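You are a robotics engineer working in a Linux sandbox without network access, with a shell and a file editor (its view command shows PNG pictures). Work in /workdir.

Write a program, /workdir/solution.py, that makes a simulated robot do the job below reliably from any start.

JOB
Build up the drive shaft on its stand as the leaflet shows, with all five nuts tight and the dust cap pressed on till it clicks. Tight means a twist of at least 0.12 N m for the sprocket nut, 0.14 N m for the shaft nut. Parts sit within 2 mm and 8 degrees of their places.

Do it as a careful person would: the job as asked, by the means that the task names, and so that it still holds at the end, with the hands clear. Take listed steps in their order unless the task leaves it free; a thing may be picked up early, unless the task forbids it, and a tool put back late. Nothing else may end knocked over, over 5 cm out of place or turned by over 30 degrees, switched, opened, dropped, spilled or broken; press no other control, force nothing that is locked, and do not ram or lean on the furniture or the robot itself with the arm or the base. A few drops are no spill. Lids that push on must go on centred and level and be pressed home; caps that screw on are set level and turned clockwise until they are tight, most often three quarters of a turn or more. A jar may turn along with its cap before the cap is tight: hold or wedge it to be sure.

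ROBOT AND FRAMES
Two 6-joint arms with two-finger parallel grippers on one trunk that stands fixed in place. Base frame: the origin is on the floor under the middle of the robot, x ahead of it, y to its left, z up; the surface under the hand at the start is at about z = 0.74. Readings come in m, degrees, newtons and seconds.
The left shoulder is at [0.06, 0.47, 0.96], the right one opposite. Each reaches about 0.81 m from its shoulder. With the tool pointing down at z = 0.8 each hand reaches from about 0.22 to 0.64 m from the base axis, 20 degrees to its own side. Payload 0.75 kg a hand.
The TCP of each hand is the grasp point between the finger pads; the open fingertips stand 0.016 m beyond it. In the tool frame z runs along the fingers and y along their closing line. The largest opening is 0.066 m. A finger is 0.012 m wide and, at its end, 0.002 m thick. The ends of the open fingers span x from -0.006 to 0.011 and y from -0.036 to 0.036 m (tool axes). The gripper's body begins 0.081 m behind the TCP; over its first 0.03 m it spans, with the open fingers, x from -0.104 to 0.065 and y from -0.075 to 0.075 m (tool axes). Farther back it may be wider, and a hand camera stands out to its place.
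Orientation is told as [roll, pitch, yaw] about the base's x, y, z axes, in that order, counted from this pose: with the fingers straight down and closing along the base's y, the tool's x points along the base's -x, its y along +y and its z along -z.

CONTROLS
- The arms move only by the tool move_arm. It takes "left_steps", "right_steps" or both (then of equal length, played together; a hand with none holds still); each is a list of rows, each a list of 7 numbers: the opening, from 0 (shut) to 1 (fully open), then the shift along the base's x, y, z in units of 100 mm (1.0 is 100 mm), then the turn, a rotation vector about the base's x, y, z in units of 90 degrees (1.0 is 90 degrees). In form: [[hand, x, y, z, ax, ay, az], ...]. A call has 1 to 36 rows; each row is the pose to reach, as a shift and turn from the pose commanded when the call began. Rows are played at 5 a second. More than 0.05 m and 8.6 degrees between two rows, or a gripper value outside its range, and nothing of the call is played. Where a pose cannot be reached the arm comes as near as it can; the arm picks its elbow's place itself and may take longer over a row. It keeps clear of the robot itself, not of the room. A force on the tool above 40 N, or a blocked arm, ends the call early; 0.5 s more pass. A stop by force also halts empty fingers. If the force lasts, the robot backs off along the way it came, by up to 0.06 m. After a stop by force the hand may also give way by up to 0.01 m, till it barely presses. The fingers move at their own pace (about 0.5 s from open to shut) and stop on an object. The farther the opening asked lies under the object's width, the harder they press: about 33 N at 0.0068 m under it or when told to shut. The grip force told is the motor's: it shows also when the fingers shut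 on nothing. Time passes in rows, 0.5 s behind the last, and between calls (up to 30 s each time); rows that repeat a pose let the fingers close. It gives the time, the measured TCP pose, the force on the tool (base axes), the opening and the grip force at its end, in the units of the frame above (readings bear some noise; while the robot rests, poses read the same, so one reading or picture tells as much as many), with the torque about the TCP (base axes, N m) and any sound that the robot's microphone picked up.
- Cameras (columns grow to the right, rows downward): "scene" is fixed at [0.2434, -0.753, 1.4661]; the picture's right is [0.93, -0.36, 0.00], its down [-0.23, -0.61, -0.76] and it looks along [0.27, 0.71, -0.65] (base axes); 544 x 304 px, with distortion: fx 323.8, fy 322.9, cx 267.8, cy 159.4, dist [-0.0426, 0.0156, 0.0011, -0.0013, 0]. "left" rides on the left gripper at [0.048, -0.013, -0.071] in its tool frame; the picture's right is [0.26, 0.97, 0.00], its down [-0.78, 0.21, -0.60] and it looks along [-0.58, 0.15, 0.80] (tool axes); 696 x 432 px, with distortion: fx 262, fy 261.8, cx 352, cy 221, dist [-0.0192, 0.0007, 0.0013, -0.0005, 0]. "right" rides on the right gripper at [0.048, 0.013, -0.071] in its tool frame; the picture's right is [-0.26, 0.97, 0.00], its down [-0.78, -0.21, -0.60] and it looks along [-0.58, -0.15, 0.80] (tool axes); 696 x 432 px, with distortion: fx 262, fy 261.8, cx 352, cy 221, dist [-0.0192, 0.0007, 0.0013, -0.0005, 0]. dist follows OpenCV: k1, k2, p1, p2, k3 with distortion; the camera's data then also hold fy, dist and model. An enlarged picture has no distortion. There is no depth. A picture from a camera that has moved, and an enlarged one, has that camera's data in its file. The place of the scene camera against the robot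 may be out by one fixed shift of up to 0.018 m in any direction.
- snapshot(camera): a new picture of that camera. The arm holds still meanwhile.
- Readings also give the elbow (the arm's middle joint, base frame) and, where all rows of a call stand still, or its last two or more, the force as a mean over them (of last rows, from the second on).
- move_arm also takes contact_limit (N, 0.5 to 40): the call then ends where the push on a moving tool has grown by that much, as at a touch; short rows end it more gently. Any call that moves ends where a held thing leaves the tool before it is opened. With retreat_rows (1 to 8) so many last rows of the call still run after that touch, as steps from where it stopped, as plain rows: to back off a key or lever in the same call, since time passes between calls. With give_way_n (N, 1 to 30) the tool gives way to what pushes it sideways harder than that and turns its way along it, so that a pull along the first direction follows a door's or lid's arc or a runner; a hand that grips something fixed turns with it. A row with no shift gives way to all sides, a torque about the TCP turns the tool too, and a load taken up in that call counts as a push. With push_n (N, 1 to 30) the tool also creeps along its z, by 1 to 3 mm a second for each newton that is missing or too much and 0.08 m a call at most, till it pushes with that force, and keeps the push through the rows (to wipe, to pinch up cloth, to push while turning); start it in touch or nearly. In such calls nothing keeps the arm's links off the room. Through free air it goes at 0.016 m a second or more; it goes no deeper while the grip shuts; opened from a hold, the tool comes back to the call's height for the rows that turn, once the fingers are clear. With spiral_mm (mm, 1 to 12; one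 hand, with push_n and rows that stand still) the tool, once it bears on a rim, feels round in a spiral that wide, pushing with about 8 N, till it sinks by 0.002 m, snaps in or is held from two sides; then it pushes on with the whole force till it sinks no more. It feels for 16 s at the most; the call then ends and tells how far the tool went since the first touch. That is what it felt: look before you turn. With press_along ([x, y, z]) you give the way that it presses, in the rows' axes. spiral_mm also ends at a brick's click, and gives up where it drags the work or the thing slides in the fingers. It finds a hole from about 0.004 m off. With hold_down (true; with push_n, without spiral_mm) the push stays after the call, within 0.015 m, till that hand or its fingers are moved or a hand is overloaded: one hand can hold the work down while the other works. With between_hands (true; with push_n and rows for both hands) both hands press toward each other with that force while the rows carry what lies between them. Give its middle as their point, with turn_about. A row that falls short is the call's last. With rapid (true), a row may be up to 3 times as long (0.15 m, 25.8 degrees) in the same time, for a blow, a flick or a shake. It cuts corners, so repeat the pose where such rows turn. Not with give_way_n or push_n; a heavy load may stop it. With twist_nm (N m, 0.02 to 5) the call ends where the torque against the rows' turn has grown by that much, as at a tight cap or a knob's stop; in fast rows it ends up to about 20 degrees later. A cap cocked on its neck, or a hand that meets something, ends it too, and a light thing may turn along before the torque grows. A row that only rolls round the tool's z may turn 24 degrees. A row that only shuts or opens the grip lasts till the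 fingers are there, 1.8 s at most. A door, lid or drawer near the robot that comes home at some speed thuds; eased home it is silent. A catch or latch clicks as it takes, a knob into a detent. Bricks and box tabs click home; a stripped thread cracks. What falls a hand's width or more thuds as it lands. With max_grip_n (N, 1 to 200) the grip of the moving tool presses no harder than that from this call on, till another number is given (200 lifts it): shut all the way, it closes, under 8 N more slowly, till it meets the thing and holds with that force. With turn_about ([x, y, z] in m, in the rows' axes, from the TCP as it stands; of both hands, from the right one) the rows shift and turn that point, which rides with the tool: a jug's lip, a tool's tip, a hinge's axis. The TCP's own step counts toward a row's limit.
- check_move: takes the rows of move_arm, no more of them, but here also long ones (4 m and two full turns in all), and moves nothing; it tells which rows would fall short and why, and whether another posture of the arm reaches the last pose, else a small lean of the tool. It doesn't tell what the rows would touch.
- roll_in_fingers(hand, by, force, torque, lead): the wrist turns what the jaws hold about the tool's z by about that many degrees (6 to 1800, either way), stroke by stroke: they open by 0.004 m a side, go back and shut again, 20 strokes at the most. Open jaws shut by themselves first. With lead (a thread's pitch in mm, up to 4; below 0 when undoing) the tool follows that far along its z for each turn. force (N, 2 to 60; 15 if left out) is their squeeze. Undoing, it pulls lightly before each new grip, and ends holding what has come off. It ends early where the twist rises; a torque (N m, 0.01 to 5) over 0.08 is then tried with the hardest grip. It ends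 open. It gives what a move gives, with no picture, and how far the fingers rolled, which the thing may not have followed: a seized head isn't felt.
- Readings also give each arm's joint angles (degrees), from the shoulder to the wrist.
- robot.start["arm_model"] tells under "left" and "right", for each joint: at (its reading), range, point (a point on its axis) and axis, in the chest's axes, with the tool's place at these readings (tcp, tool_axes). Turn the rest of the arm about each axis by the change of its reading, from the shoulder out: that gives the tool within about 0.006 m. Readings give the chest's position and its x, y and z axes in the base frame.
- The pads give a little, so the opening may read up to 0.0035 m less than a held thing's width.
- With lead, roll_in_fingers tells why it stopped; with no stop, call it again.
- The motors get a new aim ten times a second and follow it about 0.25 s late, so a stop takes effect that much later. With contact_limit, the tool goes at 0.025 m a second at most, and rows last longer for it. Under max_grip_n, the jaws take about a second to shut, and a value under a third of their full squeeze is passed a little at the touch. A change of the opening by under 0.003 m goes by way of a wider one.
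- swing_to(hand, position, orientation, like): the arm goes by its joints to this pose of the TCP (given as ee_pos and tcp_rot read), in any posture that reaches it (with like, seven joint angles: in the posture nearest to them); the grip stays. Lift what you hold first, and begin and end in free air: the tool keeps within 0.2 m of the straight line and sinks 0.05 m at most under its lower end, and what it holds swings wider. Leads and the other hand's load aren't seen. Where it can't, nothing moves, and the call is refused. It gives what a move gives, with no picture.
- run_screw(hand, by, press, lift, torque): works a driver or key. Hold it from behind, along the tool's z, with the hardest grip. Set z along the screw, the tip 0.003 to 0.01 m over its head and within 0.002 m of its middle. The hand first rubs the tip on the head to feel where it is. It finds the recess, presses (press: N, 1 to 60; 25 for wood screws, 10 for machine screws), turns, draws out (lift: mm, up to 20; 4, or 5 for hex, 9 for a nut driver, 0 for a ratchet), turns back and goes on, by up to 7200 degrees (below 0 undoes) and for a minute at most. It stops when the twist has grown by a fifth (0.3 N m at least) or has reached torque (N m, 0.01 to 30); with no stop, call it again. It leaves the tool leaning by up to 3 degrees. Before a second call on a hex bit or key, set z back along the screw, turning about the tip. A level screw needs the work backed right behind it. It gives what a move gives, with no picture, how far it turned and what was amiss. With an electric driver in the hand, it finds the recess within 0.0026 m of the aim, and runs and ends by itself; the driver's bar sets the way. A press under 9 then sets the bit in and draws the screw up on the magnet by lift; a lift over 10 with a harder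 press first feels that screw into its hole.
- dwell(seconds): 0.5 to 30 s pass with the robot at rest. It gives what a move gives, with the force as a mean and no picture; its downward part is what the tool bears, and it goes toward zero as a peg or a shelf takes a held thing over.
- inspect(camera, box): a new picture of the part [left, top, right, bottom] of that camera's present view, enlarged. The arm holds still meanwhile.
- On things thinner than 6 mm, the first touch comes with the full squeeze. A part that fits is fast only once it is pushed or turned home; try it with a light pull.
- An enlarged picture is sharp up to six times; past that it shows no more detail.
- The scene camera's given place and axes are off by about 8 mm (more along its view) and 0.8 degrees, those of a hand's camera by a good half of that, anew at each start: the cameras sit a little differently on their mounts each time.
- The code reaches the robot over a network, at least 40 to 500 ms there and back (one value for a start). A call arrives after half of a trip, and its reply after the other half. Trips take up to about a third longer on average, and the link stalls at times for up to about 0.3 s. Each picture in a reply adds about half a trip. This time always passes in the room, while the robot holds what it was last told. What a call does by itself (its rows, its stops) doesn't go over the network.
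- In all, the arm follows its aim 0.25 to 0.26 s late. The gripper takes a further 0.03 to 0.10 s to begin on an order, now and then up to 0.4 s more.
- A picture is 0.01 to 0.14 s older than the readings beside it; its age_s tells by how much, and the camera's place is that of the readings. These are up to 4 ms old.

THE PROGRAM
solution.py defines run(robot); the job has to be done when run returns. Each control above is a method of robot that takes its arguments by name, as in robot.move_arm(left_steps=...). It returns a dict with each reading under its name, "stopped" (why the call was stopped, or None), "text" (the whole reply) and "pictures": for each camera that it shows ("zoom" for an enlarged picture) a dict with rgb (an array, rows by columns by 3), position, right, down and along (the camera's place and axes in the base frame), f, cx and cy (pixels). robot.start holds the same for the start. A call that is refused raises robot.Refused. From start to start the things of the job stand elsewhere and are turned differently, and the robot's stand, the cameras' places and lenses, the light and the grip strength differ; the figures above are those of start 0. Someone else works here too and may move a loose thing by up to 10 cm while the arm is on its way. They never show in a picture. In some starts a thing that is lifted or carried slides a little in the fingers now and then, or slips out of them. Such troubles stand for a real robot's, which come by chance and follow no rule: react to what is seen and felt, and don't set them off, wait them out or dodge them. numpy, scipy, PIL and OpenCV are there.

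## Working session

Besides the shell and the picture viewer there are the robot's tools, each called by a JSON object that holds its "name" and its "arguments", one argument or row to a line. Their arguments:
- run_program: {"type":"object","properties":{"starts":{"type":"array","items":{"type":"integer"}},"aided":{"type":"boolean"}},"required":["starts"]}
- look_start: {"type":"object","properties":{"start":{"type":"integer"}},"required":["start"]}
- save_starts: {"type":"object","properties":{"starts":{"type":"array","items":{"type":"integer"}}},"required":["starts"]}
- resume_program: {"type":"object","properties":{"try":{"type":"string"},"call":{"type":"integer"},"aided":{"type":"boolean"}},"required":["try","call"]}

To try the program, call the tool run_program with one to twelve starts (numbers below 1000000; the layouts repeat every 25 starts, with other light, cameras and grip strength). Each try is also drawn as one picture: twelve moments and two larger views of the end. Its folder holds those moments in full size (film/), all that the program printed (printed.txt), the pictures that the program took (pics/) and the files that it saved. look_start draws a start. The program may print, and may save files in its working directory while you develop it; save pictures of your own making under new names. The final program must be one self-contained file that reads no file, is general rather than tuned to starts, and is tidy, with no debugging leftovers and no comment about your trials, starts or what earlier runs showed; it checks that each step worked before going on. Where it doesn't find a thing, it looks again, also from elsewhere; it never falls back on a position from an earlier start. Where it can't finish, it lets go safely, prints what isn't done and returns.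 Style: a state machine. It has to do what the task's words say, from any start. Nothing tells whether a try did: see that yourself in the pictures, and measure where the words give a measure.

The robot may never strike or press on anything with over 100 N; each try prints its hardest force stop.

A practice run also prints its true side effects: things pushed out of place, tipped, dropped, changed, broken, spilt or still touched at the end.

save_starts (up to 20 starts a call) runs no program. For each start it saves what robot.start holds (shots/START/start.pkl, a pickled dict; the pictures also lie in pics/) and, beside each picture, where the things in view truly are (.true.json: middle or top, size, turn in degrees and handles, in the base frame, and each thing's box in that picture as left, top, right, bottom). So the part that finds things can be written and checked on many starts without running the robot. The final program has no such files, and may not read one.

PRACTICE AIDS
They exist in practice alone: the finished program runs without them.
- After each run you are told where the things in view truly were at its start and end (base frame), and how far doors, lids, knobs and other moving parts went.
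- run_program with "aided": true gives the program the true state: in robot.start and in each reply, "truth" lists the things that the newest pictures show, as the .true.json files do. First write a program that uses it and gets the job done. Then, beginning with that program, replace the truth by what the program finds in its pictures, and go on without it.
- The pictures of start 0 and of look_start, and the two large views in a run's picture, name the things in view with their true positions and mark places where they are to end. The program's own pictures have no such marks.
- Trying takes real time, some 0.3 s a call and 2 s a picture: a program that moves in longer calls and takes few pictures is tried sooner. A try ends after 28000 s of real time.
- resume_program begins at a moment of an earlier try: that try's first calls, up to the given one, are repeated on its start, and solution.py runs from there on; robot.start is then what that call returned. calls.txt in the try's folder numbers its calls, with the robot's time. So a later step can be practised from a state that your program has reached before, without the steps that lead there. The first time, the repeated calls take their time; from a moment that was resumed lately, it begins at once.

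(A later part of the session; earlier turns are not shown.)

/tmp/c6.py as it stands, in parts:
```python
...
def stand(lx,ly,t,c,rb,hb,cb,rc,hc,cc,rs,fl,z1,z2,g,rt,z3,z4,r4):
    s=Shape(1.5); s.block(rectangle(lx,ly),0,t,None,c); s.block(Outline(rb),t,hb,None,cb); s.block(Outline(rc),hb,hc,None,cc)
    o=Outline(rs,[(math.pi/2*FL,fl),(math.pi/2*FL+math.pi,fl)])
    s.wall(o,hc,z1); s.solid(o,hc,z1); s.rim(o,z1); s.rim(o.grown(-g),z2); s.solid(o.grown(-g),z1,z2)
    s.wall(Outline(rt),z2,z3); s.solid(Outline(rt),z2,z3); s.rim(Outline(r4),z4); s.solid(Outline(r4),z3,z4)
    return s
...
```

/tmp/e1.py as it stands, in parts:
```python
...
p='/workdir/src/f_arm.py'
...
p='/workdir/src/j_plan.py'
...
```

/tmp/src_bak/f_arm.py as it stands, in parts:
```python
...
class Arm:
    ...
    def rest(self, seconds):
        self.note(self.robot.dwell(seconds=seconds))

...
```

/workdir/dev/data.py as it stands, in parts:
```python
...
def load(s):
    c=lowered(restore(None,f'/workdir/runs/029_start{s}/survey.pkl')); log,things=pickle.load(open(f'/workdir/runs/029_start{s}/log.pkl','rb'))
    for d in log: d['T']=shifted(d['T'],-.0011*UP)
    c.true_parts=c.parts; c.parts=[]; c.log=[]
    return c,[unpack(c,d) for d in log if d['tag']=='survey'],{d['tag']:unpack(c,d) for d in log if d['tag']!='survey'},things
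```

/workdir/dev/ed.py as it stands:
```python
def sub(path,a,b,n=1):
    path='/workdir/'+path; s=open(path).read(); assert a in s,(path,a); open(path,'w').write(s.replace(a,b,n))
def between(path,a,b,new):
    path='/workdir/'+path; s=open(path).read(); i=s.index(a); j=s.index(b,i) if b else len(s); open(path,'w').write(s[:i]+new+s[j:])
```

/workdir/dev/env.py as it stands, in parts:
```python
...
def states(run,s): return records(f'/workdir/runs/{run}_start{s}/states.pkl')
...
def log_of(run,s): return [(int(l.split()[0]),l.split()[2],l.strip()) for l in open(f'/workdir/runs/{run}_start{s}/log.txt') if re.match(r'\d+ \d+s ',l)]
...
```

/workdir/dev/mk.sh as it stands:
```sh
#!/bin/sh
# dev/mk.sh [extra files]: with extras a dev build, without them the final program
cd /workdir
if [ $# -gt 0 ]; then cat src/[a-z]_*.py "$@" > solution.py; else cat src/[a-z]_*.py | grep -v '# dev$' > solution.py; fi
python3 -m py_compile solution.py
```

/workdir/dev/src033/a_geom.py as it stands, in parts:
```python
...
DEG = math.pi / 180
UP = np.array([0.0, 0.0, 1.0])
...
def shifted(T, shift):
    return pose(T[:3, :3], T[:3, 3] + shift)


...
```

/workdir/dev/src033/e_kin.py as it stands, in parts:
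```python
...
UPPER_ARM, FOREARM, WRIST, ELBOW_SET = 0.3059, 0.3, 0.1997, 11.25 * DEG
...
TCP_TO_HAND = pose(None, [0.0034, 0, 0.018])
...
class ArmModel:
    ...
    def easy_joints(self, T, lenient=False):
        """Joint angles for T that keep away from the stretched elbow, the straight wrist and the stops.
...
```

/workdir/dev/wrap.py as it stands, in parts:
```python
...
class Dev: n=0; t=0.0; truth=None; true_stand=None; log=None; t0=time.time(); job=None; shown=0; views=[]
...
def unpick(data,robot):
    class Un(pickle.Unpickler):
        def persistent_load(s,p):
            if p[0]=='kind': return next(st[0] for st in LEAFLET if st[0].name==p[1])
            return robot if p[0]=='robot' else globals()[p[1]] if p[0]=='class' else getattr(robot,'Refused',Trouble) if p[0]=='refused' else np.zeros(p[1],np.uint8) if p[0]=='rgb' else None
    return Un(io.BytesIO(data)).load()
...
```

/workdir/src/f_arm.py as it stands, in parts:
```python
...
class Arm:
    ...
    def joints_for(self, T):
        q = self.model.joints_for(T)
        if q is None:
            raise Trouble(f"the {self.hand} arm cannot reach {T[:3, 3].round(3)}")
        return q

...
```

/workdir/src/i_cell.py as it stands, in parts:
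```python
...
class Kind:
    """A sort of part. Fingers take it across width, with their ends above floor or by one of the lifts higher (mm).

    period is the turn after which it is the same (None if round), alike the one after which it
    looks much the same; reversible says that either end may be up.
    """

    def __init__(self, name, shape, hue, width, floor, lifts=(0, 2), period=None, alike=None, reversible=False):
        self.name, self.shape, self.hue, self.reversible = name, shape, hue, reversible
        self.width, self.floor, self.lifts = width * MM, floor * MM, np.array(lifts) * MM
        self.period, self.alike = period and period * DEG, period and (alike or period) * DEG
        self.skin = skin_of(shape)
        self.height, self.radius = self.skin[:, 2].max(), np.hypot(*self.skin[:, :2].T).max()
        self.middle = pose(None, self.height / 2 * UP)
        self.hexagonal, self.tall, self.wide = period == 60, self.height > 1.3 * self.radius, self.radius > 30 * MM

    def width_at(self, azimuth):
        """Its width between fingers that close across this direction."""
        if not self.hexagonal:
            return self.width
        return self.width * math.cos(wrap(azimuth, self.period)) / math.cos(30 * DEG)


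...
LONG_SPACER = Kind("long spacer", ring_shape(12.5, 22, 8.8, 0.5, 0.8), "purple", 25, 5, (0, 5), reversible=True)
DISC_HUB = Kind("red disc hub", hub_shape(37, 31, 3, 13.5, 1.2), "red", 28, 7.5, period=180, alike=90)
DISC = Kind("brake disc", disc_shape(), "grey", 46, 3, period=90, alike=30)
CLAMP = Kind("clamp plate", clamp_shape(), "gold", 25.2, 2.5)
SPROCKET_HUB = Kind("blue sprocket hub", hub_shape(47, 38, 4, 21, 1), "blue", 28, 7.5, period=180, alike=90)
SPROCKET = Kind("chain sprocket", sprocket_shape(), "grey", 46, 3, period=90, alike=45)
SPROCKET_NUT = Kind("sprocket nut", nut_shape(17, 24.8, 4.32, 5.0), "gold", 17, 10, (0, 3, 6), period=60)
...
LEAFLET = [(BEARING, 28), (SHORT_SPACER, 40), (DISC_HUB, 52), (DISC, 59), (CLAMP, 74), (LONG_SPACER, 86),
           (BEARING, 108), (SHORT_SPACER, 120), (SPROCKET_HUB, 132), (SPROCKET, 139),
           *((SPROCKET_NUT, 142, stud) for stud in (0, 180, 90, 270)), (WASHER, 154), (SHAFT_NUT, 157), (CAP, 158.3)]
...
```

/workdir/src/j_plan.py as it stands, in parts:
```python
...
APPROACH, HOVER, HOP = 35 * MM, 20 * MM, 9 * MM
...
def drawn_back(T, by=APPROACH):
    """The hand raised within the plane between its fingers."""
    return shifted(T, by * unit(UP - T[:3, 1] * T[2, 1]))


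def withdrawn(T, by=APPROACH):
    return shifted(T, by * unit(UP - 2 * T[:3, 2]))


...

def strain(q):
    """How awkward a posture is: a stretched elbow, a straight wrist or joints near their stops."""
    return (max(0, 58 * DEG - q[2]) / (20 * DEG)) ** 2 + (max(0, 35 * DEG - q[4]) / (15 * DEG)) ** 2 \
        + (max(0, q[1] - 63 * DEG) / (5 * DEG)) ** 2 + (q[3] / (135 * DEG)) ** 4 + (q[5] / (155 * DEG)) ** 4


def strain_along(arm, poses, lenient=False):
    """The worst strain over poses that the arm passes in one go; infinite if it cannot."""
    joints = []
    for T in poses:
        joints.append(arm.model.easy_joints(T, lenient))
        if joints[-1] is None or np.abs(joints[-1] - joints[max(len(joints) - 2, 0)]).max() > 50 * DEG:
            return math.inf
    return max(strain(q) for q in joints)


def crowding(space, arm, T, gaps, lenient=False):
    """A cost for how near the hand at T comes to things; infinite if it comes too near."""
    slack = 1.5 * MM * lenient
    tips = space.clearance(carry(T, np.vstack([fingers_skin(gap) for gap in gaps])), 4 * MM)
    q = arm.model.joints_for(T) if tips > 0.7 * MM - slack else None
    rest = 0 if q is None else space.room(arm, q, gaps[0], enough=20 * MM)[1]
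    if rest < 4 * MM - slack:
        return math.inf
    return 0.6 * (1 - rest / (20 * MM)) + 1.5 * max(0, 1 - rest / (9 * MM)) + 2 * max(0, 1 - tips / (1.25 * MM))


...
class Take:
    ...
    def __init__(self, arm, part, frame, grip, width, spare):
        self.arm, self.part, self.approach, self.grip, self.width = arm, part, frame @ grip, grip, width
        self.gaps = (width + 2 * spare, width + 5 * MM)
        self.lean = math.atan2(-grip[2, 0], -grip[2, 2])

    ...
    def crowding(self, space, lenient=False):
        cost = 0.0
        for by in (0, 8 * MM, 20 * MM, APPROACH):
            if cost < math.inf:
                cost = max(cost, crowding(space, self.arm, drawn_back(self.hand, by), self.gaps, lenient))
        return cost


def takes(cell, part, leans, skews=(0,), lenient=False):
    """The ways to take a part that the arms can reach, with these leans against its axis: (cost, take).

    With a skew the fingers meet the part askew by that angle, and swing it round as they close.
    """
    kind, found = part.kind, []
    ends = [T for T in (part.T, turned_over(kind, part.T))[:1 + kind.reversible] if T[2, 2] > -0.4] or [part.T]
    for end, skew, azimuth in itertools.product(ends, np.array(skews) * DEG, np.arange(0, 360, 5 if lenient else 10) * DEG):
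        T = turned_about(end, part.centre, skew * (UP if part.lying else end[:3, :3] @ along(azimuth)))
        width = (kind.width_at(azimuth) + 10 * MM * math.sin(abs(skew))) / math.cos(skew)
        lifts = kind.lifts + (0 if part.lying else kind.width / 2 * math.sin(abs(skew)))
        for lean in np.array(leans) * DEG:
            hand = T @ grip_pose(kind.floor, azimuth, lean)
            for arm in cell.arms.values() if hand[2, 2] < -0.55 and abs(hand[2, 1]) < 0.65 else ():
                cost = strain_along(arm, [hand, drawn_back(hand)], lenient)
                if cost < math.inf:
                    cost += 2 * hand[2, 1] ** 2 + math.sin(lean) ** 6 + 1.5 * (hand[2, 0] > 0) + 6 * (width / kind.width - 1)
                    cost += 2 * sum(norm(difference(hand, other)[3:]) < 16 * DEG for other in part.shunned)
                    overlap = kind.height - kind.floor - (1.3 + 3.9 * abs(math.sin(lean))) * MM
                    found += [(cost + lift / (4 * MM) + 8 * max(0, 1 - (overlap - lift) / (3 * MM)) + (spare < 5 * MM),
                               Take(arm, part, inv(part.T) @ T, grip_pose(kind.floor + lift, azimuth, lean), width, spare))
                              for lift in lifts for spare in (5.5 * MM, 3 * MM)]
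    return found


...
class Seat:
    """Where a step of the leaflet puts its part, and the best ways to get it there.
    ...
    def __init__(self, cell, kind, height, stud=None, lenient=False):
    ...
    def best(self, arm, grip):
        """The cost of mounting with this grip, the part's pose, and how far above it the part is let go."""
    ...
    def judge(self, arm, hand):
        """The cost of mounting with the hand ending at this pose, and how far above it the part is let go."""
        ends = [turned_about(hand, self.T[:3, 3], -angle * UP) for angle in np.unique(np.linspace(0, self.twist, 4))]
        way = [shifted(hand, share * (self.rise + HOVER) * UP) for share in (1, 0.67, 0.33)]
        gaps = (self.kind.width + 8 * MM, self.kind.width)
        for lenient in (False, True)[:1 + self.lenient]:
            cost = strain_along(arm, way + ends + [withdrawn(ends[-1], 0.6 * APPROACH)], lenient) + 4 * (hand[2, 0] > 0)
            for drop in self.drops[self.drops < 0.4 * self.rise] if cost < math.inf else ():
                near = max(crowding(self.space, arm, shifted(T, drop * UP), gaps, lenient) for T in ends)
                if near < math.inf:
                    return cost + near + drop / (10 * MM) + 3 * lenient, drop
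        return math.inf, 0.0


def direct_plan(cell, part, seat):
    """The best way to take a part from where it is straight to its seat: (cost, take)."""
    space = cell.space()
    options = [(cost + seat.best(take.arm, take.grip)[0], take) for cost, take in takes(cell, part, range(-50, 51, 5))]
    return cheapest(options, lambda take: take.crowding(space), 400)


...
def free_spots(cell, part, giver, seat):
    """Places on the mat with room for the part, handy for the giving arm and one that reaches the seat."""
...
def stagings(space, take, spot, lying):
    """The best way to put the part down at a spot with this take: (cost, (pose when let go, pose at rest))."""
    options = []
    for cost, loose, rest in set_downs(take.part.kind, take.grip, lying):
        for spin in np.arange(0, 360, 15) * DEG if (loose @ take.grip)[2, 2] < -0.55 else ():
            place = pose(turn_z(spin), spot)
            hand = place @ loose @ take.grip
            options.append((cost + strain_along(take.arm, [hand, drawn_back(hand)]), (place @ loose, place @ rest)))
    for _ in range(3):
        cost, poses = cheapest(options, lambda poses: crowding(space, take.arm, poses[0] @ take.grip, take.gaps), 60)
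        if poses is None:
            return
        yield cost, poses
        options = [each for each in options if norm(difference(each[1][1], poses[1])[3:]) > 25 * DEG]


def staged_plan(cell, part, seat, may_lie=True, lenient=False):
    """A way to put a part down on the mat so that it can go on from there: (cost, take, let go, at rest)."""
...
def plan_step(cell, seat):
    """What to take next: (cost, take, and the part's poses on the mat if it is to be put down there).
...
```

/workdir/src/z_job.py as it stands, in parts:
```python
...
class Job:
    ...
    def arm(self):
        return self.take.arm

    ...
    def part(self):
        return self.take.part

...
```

```bash
cd /workdir && grep -h " push " runs/035_start1*/log.txt runs/033_start*/log.txt | cut -c1-150
```

```text
995 1844s push 6 [-0.0 -0.9 1.1 -0.2 -0.1 0.1] [3.1 -3.5 7.1] []
996 1845s push 10 [0.2 -0.9 0.2 -0.0 -0.1 0.0] [11.0 -11.7 11.4] ['snap']
1017 1741s push 6 [0.5 -0.8 0.1 -0.1 -0.2 -0.1] [2.8 2.6 7.5] ['snap']
1045 1763s push 6 [-0.9 1.1 0.1 0.1 -0.1 -0.1] [4.6 4.8 9.0] ['snap']
1080 1914s push 6 [-0.1 -0.9 0.2 0.2 -0.2 0.0] [4.3 4.7 6.2] ['snap']
1010 2032s push 6 [-0.6 0.2 1.4 0.1 -0.1 0.1] [3.9 4.5 7.9] []
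1011 2034s push 10 [-0.8 0.3 0.7 -0.2 0.1 0.3] [5.2 6.4 8.9] ['snap']
1000 1911s push 6 [-0.2 0.5 1.5 0.3 0.1 0.1] [4.0 4.3 8.4] []
1001 1912s push 10 [-0.4 0.3 1.1 0.3 0.3 -0.2] [13.6 14.7 13.2] ['snap']
969 2103s push 6 [0.1 -0.1 1.4 -0.3 -0.3 0.2] [6.0 -4.3 8.4] []
970 2105s push 10 [0.2 0.1 0.4 -0.4 0.2 0.1] [9.0 -6.2 11.1] ['snap']
1006 2062s push 6 [0.0 1.2 0.5 0.1 -0.4 -0.1] [6.6 7.7 5.7] ['snap']
1028 2041s push 6 [0.5 0.2 1.2 0.2 -0.3 0.1] [7.1 7.6 8.0] []
1029 2043s push 10 [0.3 -0.3 0.8 -0.2 -0.1 0.2] [8.3 9.3 11.1] ['snap']
717 1439s push 6 [0.7 -0.0 0.8 -0.1 -0.2 0.2] [4.1 -1.8 8.7] ['snap']
774 1788s push 6 [-0.5 0.8 0.2 0.1 -0.1 0.2] [2.7 3.1 8.4] []
775 1790s push 10 [-0.7 0.6 -0.2 -0.3 -0.2 0.7] [5.6 5.9 11.6] []
776 1792s push 14 [-0.7 0.5 -0.2 -0.3 0.0 0.6] [13.4 12.9 16.7] []
777 1794s push 19 [-0.8 0.4 -0.3 -0.3 0.0 0.6] [12.4 12.4 20.4] []
787 1810s push 6 [0.5 1.2 0.7 0.4 -0.1 0.1] [2.0 2.0 6.2] []
788 1812s push 10 [0.5 1.3 0.6 0.3 -0.1 -0.0] [4.5 4.4 11.3] []
789 1814s push 14 [0.2 1.4 -0.3 0.2 -0.0 0.1] [7.2 7.3 12.9] ['snap']
807 1847s push 6 [0.2 1.7 0.7 0.3 -0.3 0.1] [5.3 6.0 5.4] ['snap']
780 1610s push 6 [-0.0 0.7 0.9 0.1 -0.2 0.2] [4.3 4.4 7.2] []
781 1611s push 10 [-0.5 0.4 0.2 0.0 -0.0 0.2] [9.2 10.0 9.5] ['snap']
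733 1701s push 6 [-0.0 -0.3 1.1 0.0 -0.6 0.2] [12.8 13.9 8.6] ['snap']
751 1620s push 6 [0.2 -0.6 0.6 -0.3 -0.3 -0.2] [5.2 -4.2 7.0] ['snap']
691 1468s push 6 [0.1 0.5 0.9 0.0 -0.3 0.1] [3.3 -3.0 8.0] []
692 1470s push 10 [0.2 0.6 0.5 -0.1 0.0 0.2] [7.8 -8.3 10.7] ['snap']
740 1550s push 6 [0.4 0.8 1.1 0.2 -0.5 -0.2] [6.1 6.3 6.5] []
741 1551s push 10 [0.0 0.9 0.5 0.1 -0.3 -0.1] [12.9 13.7 9.9] ['snap']
730 1568s push 6 [0.6 -0.1 1.1 0.1 -0.2 -0.1] [4.8 4.7 8.1] ['snap']
```

```bash
cd /workdir && python3 - <<'E'
import sys; sys.path.insert(0,'dev')
from ed import *
between('src/j_plan.py','def strain(q):','def crowding(','''def strain(q):
    """How awkward a posture is: a stretched elbow, a straight wrist or joints near their stops."""
    return (max(0, 58 * DEG - q[2]) / (20 * DEG)) ** 2 + (max(0, 35 * DEG - q[4]) / (15 * DEG)) ** 2 \\
        + (max(0, q[1] - 63 * DEG) / (5 * DEG)) ** 2 + (q[3] / (135 * DEG)) ** 4 + (q[5] / (155 * DEG)) ** 4


def burden(q, mass):
    """How near the shoulder comes to the most that it can lift, with so many kg in the hand."""
    pitch = q[1] + q[2]
    hand = math.sin(pitch) * math.cos(q[4]) + math.cos(pitch) * math.sin(q[4]) * math.cos(q[3])
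    moment = (3.29 + mass) * UPPER_ARM * math.sin(q[1] + ELBOW_SET) + (2.06 + mass) * FOREARM * math.sin(pitch) \\
        + (0.28 + mass) * (WRIST + TCP_TO_HAND[2, 3]) * hand
    return (max(0, moment - 1.7) / 0.05) ** 2


def strain_along(arm, poses, lenient=False, mass=0.0):
    """The worst strain over poses that the arm passes in one go; infinite if it cannot."""
    joints = []
    for T in poses:
        joints.append(arm.model.easy_joints(T, lenient))
        if joints[-1] is None or np.abs(joints[-1] - joints[max(len(joints) - 2, 0)]).max() > 50 * DEG:
            return math.inf
    return max(strain(q) + burden(q, mass) for q in joints)


''')
sub('src/j_plan.py',"cost = strain_along(arm, [hand, drawn_back(hand)], lenient)","cost = strain_along(arm, [hand, drawn_back(hand)], lenient, kind.mass)")
sub('src/j_plan.py',"""            cost = strain_along(arm, way + ends + [withdrawn(ends[-1], 0.6 * APPROACH)], lenient) + 4 * (hand[2, 0] > 0)
""","""            cost = strain_along(arm, way + ends + [withdrawn(ends[-1], 0.6 * APPROACH)], lenient, self.kind.mass)
            cost += 4 * (hand[2, 0] > 0)
""")
sub('src/j_plan.py',"""            options.append((cost + strain_along(take.arm, [hand, drawn_back(hand)]), (place @ loose, place @ rest)))""",
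"""            effort = strain_along(take.arm, [hand, drawn_back(hand)], mass=take.part.kind.mass)
            options.append((cost + effort, (place @ loose, place @ rest)))""")
sub('src/i_cell.py',"""    looks much the same; reversible says that either end may be up.
""","""    looks much the same; reversible says that either end may be up, and mass is in kg.
""")
sub('src/i_cell.py',"""    def __init__(self, name, shape, hue, width, floor, lifts=(0, 2), period=None, alike=None, reversible=False):
        self.name, self.shape, self.hue, self.reversible = name, shape, hue, reversible
""","""    def __init__(self, name, shape, hue, width, floor, lifts=(0, 2), period=None, alike=None, reversible=False, mass=0.05):
        self.name, self.shape, self.hue, self.reversible, self.mass = name, shape, hue, reversible, mass
""")
sub('src/i_cell.py','"red", 28, 7.5, period=180, alike=90)','"red", 28, 7.5, period=180, alike=90, mass=0.1)')
sub('src/i_cell.py','"grey", 46, 3, period=90, alike=30)','"grey", 46, 3, period=90, alike=30, mass=0.31)')
sub('src/i_cell.py','"blue", 28, 7.5, period=180, alike=90)','"blue", 28, 7.5, period=180, alike=90, mass=0.16)')
sub('src/i_cell.py','"grey", 46, 3, period=90, alike=45)','"grey", 46, 3, period=90, alike=45, mass=0.34)')
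E
cat > dev/t26.py <<'E'
exec(open('/workdir/dev/env.py').read())
import time
a,b=int(sys.argv[1]),int(sys.argv[2])
for s in range(a,b):
    S=states('035',s); L=log_of('035',s); seen=set()
    for r in S:
        if r[1]=='plan' and r[2] in (3,8,9):
            j=unpick(r[4],None); Dev.job=j
            old=[l for n,t,l in L if t=='plan' and n==r[0]]
            if not old: continue
            t=time.time(); seat=Seat(j.cell,*LEAFLET[j.done]); c,take,loose,rest=plan_step(j.cell,seat)
            q=take.arm.joints_for(take.hand); txt=f"pick b{burden(q,take.part.kind.mass):.1f}"
            if rest is None:
                T=seat.best(take.arm,take.grip)[1]; q=take.arm.joints_for(shifted(T@take.grip,(seat.rise+HOVER)*UP)); txt+=f" hover b{burden(q,take.part.kind.mass):.1f} q3 {q[2]/DEG:.0f}"
            print(s,j.done,'OLD',' '.join(old[0].split()[3:])[:95],'\n      NEW',take.part.kind.name,f"{c:.2f}",take.arm.hand,f"{take.lean/DEG:.0f}",None if rest is None else (rest[:3,3]*1e3).round(),txt,f"{time.time()-t:.0f}s",flush=True)
E
export OMP_NUM_THREADS=1; python3 dev/t26.py 100 106 > /tmp/a.txt 2>&1 & python3 dev/t26.py 106 112 > /tmp/b.txt 2>&1; wait; cat /tmp/a.txt /tmp/b.txt | paste - - | sed 's/  */ /g; s/chain //g; s/brake //g; s/blue sprocket //g; s/\.00//g' | cut -c1-190
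```

```text
100 3 OLD disc 0.59 left 40 [547.7 393.5 756.3] None 	 NEW disc 0.59 left 40 None pick b0.0 hover b0.0 q3 64 3s
100 8 OLD hub 0.32 right 35 [559.6 -139.0 762.0] None 	 NEW hub 0.32 right 35 None pick b0.0 hover b0.0 q3 52 1s
100 9 OLD sprocket 0.22 right 40 [641.5 -286.1 758.5] None 	 NEW sprocket 0.25 right 40 None pick b0.0 hover b0.0 q3 58 1s
101 3 OLD disc 0.61 left 40 [586.1 442.4 758.5] None 	 NEW disc 0.61 left 40 None pick b0.0 hover b0.0 q3 66 8s
101 8 OLD hub 2.36 right 50 [610.0 -51.1 762.0] None 	 NEW hub 2.36 right 50 None pick b0.0 hover b0.0 q3 37 0s
101 9 OLD sprocket 1.90 right 50 [595.3 -238.7 758.5] None 	 NEW sprocket 6.37 right 10 [ 373. -138. 751.] pick b0.0 5s
102 3 OLD disc 0.60 left 40 [549.2 378.8 757.3] None 	 NEW disc 0.60 left 40 None pick b0.0 hover b0.0 q3 64 2s
102 8 OLD hub 0.63 right 35 [441.1 -406.7 751.0] None 	 NEW hub 0.63 right 35 None pick b0.0 hover b0.0 q3 55 1s
102 9 OLD sprocket 0.16 right 35 [616.0 -332.6 758.5] None 	 NEW sprocket 0.16 right 35 None pick b0.0 hover b0.0 q3 55 1s
103 3 OLD disc 0.45 left 45 [559.7 191.0 758.5] None 	 NEW disc 0.45 left 45 None pick b0.0 hover b0.0 q3 55 1s
103 8 OLD hub 0.23 left 40 [303.0 -92.1 762.0] None 	 NEW hub 0.23 left 40 None pick b0.0 hover b0.0 q3 55 1s
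103 9 OLD sprocket 0.15 right 25 [567.3 -319.7 758.5] None 	 NEW sprocket 0.15 right 25 None pick b0.0 hover b0.0 q3 54 1s
104 3 OLD disc 0.46 left 45 [602.0 305.3 758.5] None 	 NEW disc 0.46 left 45 None pick b0.0 hover b0.0 q3 53 1s
104 8 OLD hub 0.10 right 30 [534.6 -211.5 762.0] None 	 NEW hub 0.10 right 30 None pick b0.0 hover b0.0 q3 58 1s
104 9 OLD sprocket 0.23 right 30 [520.6 -374.8 758.5] None 	 NEW sprocket 0.23 right 30 None pick b0.0 hover b0.0 q3 56 1s
105 3 OLD disc 0.52 left 40 [561.4 322.1 758.5] None 	 NEW disc 0.52 left 40 None pick b0.0 hover b0.0 q3 63 2s
105 8 OLD hub 0.16 right 35 [552.3 -139.5 762.0] None 	 NEW hub 0.16 right 35 None pick b0.0 hover b0.0 q3 53 0s
105 9 OLD sprocket 0.20 right 35 [603.9 -308.5 758.5] None 	 NEW sprocket 0.20 right 35 None pick b0.0 hover b0.0 q3 53 1s
106 3 OLD disc 0.54 left 40 [571.3 319.3 758.5] None 	 NEW disc 0.54 left 40 None pick b0.0 hover b0.0 q3 62 3s
106 8 OLD hub 0.15 right 35 [557.2 -178.3 762.0] None 	 NEW hub 0.15 right 35 None pick b0.0 hover b0.0 q3 56 1s
106 9 OLD sprocket 0.28 right 35 [542.9 -348.6 758.5] None 	 NEW sprocket 0.28 right 35 None pick b0.0 hover b0.0 q3 57 1s
107 3 OLD disc 0.44 left 40 [665.6 398.7 758.5] None 	 NEW disc 0.47 left 35 None pick b0.0 hover b0.0 q3 60 3s
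107 8 OLD hub 1.72 right 50 [599.5 -91.1 762.0] None 	 NEW hub 1.72 right 50 None pick b0.0 hover b0.0 q3 44 0s
107 9 OLD sprocket 1.90 right 50 [537.0 -338.8 752.3] None 	 NEW sprocket 3.27 right 25 [399. 43. 751.] pick b0.0 4s
108 3 OLD disc 0.46 left 40 [630.6 440.3 758.5] None 	 NEW disc 0.46 left 40 None pick b0.0 hover b0.0 q3 69 4s
108 8 OLD hub 3.31 right 35 [600.8 -50.3 762.0] [421.8 6.5 751.0] 	 NEW hub 3.31 right 35 [422. 6. 751.] pick b0.0 3s
108 8 OLD hub 0.02 left 25 [422.2 7.3 762.0] None 	 NEW hub 0.02 left 25 None pick b0.0 hover b0.0 q3 56 1s
108 9 OLD sprocket 3.76 right 15 [560.8 -245.2 758.5] [481.3 -44.1 751.0] 	 NEW sprocket 4.24 right 15 [481. -44. 751.] pick b0.0 3s
108 9 OLD sprocket 0.11 left 35 [483.6 -44.0 758.5] None 	 NEW sprocket 0.72 left 35 None pick b0.4 hover b0.0 q3 62 1s
109 3 OLD disc 0.53 left 35 [591.2 365.1 758.5] None 	 NEW disc 0.53 left 35 None pick b0.0 hover b0.0 q3 58 2s
109 8 OLD hub 2.84 right 45 [646.3 -69.5 759.8] None 	 NEW hub 2.92 right 50 None pick b0.0 hover b0.0 q3 75 0s
109 9 OLD sprocket 0.14 right 35 [632.1 -299.6 758.5] None 	 NEW sprocket 0.14 right 35 None pick b0.0 hover b0.0 q3 55 1s
110 3 OLD disc 0.59 left 40 [557.0 387.4 755.9] None 	 NEW disc 0.59 left 40 None pick b0.0 hover b0.0 q3 64 2s
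110 8 OLD hub 1.27 right 40 [312.4 -349.4 762.0] None 	 NEW hub 1.27 right 40 None pick b0.0 hover b0.0 q3 56 1s
110 9 OLD sprocket 0.26 right 35 [613.9 -330.3 758.5] None 	 NEW sprocket 0.26 right 35 None pick b0.0 hover b0.0 q3 54 1s
111 3 OLD disc 0.48 left 40 [571.3 327.1 758.5] None 	 NEW disc 0.48 left 40 None pick b0.0 hover b0.0 q3 61 2s
111 8 OLD hub 0.20 right 35 [615.6 -136.5 762.0] None 	 NEW hub 0.20 right 35 None pick b0.0 hover b0.0 q3 50 0s
111 8 OLD hub 0.34 right 35 [616.0 -135.3 762.0] None 	 NEW hub 0.34 right 35 None pick b0.0 hover b0.0 q3 49 0s
111 9 OLD sprocket 0.41 right 35 [559.8 -365.3 755.3] None 	 NEW sprocket 0.41 right 35 None pick b0.0 hover b0.0 q3 51 1s
```

```bash
cd /workdir && cat > dev/t27.py <<'E'
exec(open('/workdir/dev/env.py').read())
def G(q,mass=.34):
    pitch = q[1] + q[2]
    hand = math.sin(pitch) * math.cos(q[4]) + math.cos(pitch) * math.sin(q[4]) * math.cos(q[3])
    return (3.29 + mass) * UPPER_ARM * math.sin(q[1] + ELBOW_SET) + (2.06 + mass) * FOREARM * math.sin(pitch) + (0.28 + mass) * (WRIST + TCP_TO_HAND[2, 3]) * hand
R=pickle.load(open('runs/038_start101/R.pkl','rb'))
for t,a,q,tau,F,M in R[10:40:2]: print(t,(q/DEG).round(1),round(G(q),3),round((q-a)[1]/DEG,1))
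for q in ([-62.25,65.39,44.86,-17.16,33.47,33.64],[-62.2,63.13,45.,-15.79,37.24,32.05],[-62.16,63.15,39.14,-12.4,48.04,27.53],[-62.46,62.52,31.05,-6.77,60.64,21.66],[56.63,54.38,38.64,-18.7,39.74,26.04],[56.39,51.96,39.17,-17.51,39.86,24.3],[56.94,49.52,38.27,-17.01,53.05,21.69],[57.58,46.86,36.44,-15.5,64.02,19.1],[57.63,44.29,35.74,-14.98,67.68,18.26]): print(q,round(G(np.array(q)*DEG),3))
r=[r for r in states('035',101) if r[1]=='plan' and r[2]==9][0]
j=unpick(r[4],None); Dev.job=j; cell=j.cell; seat=Seat(cell,*LEAFLET[9]); part=next(p for p in cell.parts if p.kind is SPROCKET)
c,take=direct_plan(cell,part,seat); T=seat.best(take.arm,take.grip)[1]
print('direct',c,take.lean/DEG,[(round(G(q),3),(q/DEG).round()) for q in [take.arm.joints_for(shifted(T@take.grip,h*UP)) for h in (0,seat.rise+HOVER)]])
print([(round(c,1),(s*1e3).round()) for c,s in free_spots(cell,part,take.arm,seat)])
c,take,loose,rest=staged_plan(cell,part,seat); part.T=rest
c2,take=direct_plan(cell,part,seat); print(c,c2,take.arm.hand,take.lean/DEG,[(round(G(q),3),(q/DEG).round()) for q in [take.arm.joints_for(h) for h in (take.hand,drawn_back(take.hand))]])
print([(p.kind.name,(p.centre*1e3).round()) for p in cell.parts if not p.mounted], cell.stand.T[:3,3])
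E
OMP_NUM_THREADS=1 python3 dev/t27.py
```

```text
1up [ 41.5  58.4  43.5 -17.9  43.1  24.6] 1.824 0.4
1up [ 41.5  58.3  43.5 -18.1  43.   24.8] 1.824 1.9
1up [ 41.5  58.   43.3 -17.7  43.3  24.6] 1.824 3.2
1up! [ 41.5  57.9  43.  -17.8  43.   24.6] 1.825 0.1
1up [ 41.5  58.2  43.5 -17.9  42.7  24.5] 1.824 0.4
1up [ 41.5  58.3  42.5 -18.1  43.8  24.7] 1.827 2.1
1up [ 41.5  57.5  42.3 -17.8  43.8  24.5] 1.825 2.9
1up [ 41.5  56.4  42.1 -17.9  43.8  24.5] 1.822 3.4
1up [ 41.5  56.4  41.2 -17.2  44.2  23.7] 1.825 5.0
relax [ 41.5  57.7  42.3 -17.3  43.5  24.2] 1.827 -0.5
relax [ 41.5  57.4  53.4 -17.6  42.9  24.4] 1.769 -0.8
2up [ 41.6  57.5  52.7 -17.4  43.4  24.1] 1.772 0.9
2up [ 41.5  56.2  52.7 -17.3  43.4  24.2] 1.771 1.3
2up [ 41.5  54.9  52.2 -17.4  43.3  24.1] 1.772 1.6
2up [ 41.6  53.8  51.7 -17.5  44.   24.1] 1.77 2.1
[-62.25, 65.39, 44.86, -17.16, 33.47, 33.64] 1.837
[-62.2, 63.13, 45.0, -15.79, 37.24, 32.05] 1.831
[-62.16, 63.15, 39.14, -12.4, 48.04, 27.53] 1.84
[-62.46, 62.52, 31.05, -6.77, 60.64, 21.66] 1.844
[56.63, 54.38, 38.64, -18.7, 39.74, 26.04] 1.83
[56.39, 51.96, 39.17, -17.51, 39.86, 24.3] 1.813
[56.94, 49.52, 38.27, -17.01, 53.05, 21.69] 1.774
[57.58, 46.86, 36.44, -15.5, 64.02, 19.1] 1.73
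[57.63, 44.29, 35.74, -14.98, 67.68, 18.26] 1.696
direct 8.451053758860496 50.0 [(np.float64(1.831), array([ 57.,  55.,  43., -23.,  35.,  32.])), (np.float64(1.828), array([ 57.,  54.,  35., -20.,  44.,  27.]))]
[(np.float64(2.2), array([ 373., -138.,  751.])), (np.float64(2.6), array([543., -38., 751.])), (np.float64(2.8), array([ 373., -178.,  751.])), (np.float64(3.1), array([343., 182., 751.])), (np.float64(3.4), array([ 403., -198.,  751.])), (np.float64(3.5), array([ 553., -108.,  751.])), (np.float64(3.6), array([373., 202., 751.])), (np.float64(3.7), array([ 533., -148.,  751.])), (np.float64(3.7), array([343., 222., 751.])), (np.float64(3.9), array([ 553., -178.,  751.]))]
6.36889762712233 2.2052037674462155 left 45.0 [(np.float64(1.753), array([-69.,  59.,  62.,  46.,  24., -53.])), (np.float64(1.743), array([-69.,  54.,  62.,  41.,  26., -48.]))]
[('chain sprocket', array([ 373., -138.,  758.])), ('dust cap', array([476., -87., 762.])), ('shaft washer', array([344., -58., 760.])), ('sprocket nut', array([392.,  13., 763.])), ('sprocket nut', array([ 451., -128.,  763.])), ('sprocket nut', array([382., 110., 763.])), ('sprocket nut', array([313.,  11., 763.])), ('shaft nut', array([ 286., -148.,  751.]))] [0.5 0.1 0.8]
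```

```bash
cd /workdir && dev/mk.sh dev/wrap.py && export OMP_NUM_THREADS=1 && (python3 dev/mock.py 26 > /tmp/mk26.txt 2>&1 & python3 dev/mock.py 32 > /tmp/mk32.txt 2>&1; wait); for s in 26 32; do tail -n 2 /tmp/mk$s.txt; grep -h "TROUBLE\|CRASH" /tmp/mock$s/log.txt | head -5;  grep -h "[0-9]s plan " /tmp/mock$s/log.txt | grep "sprocket [0-9]" | cut -c1-120; done; grep -n "^RESUME" solution.py
```

```text
The drive shaft is built up, its five nuts are tight and the dust cap has clicked home.
291 505s plan chain sprocket 6.56 right 10.00 [596.5 -239.6 758.5] [373.5 -137.8 751.0]
305 526s plan chain sprocket 2.38 left 45.00 [373.5 -137.6 758.5] None
The drive shaft is built up, its five nuts are tight and the dust cap has clicked home.
273 446s plan chain sprocket 3.13 right 30.00 [538.6 -337.6 751.0] [388.7 83.5 751.0]
286 470s plan chain sprocket 0.17 left 30.00 [388.8 83.4 758.5] None
2927:RESUME=None; UNTIL=None; LIMIT=2500
```

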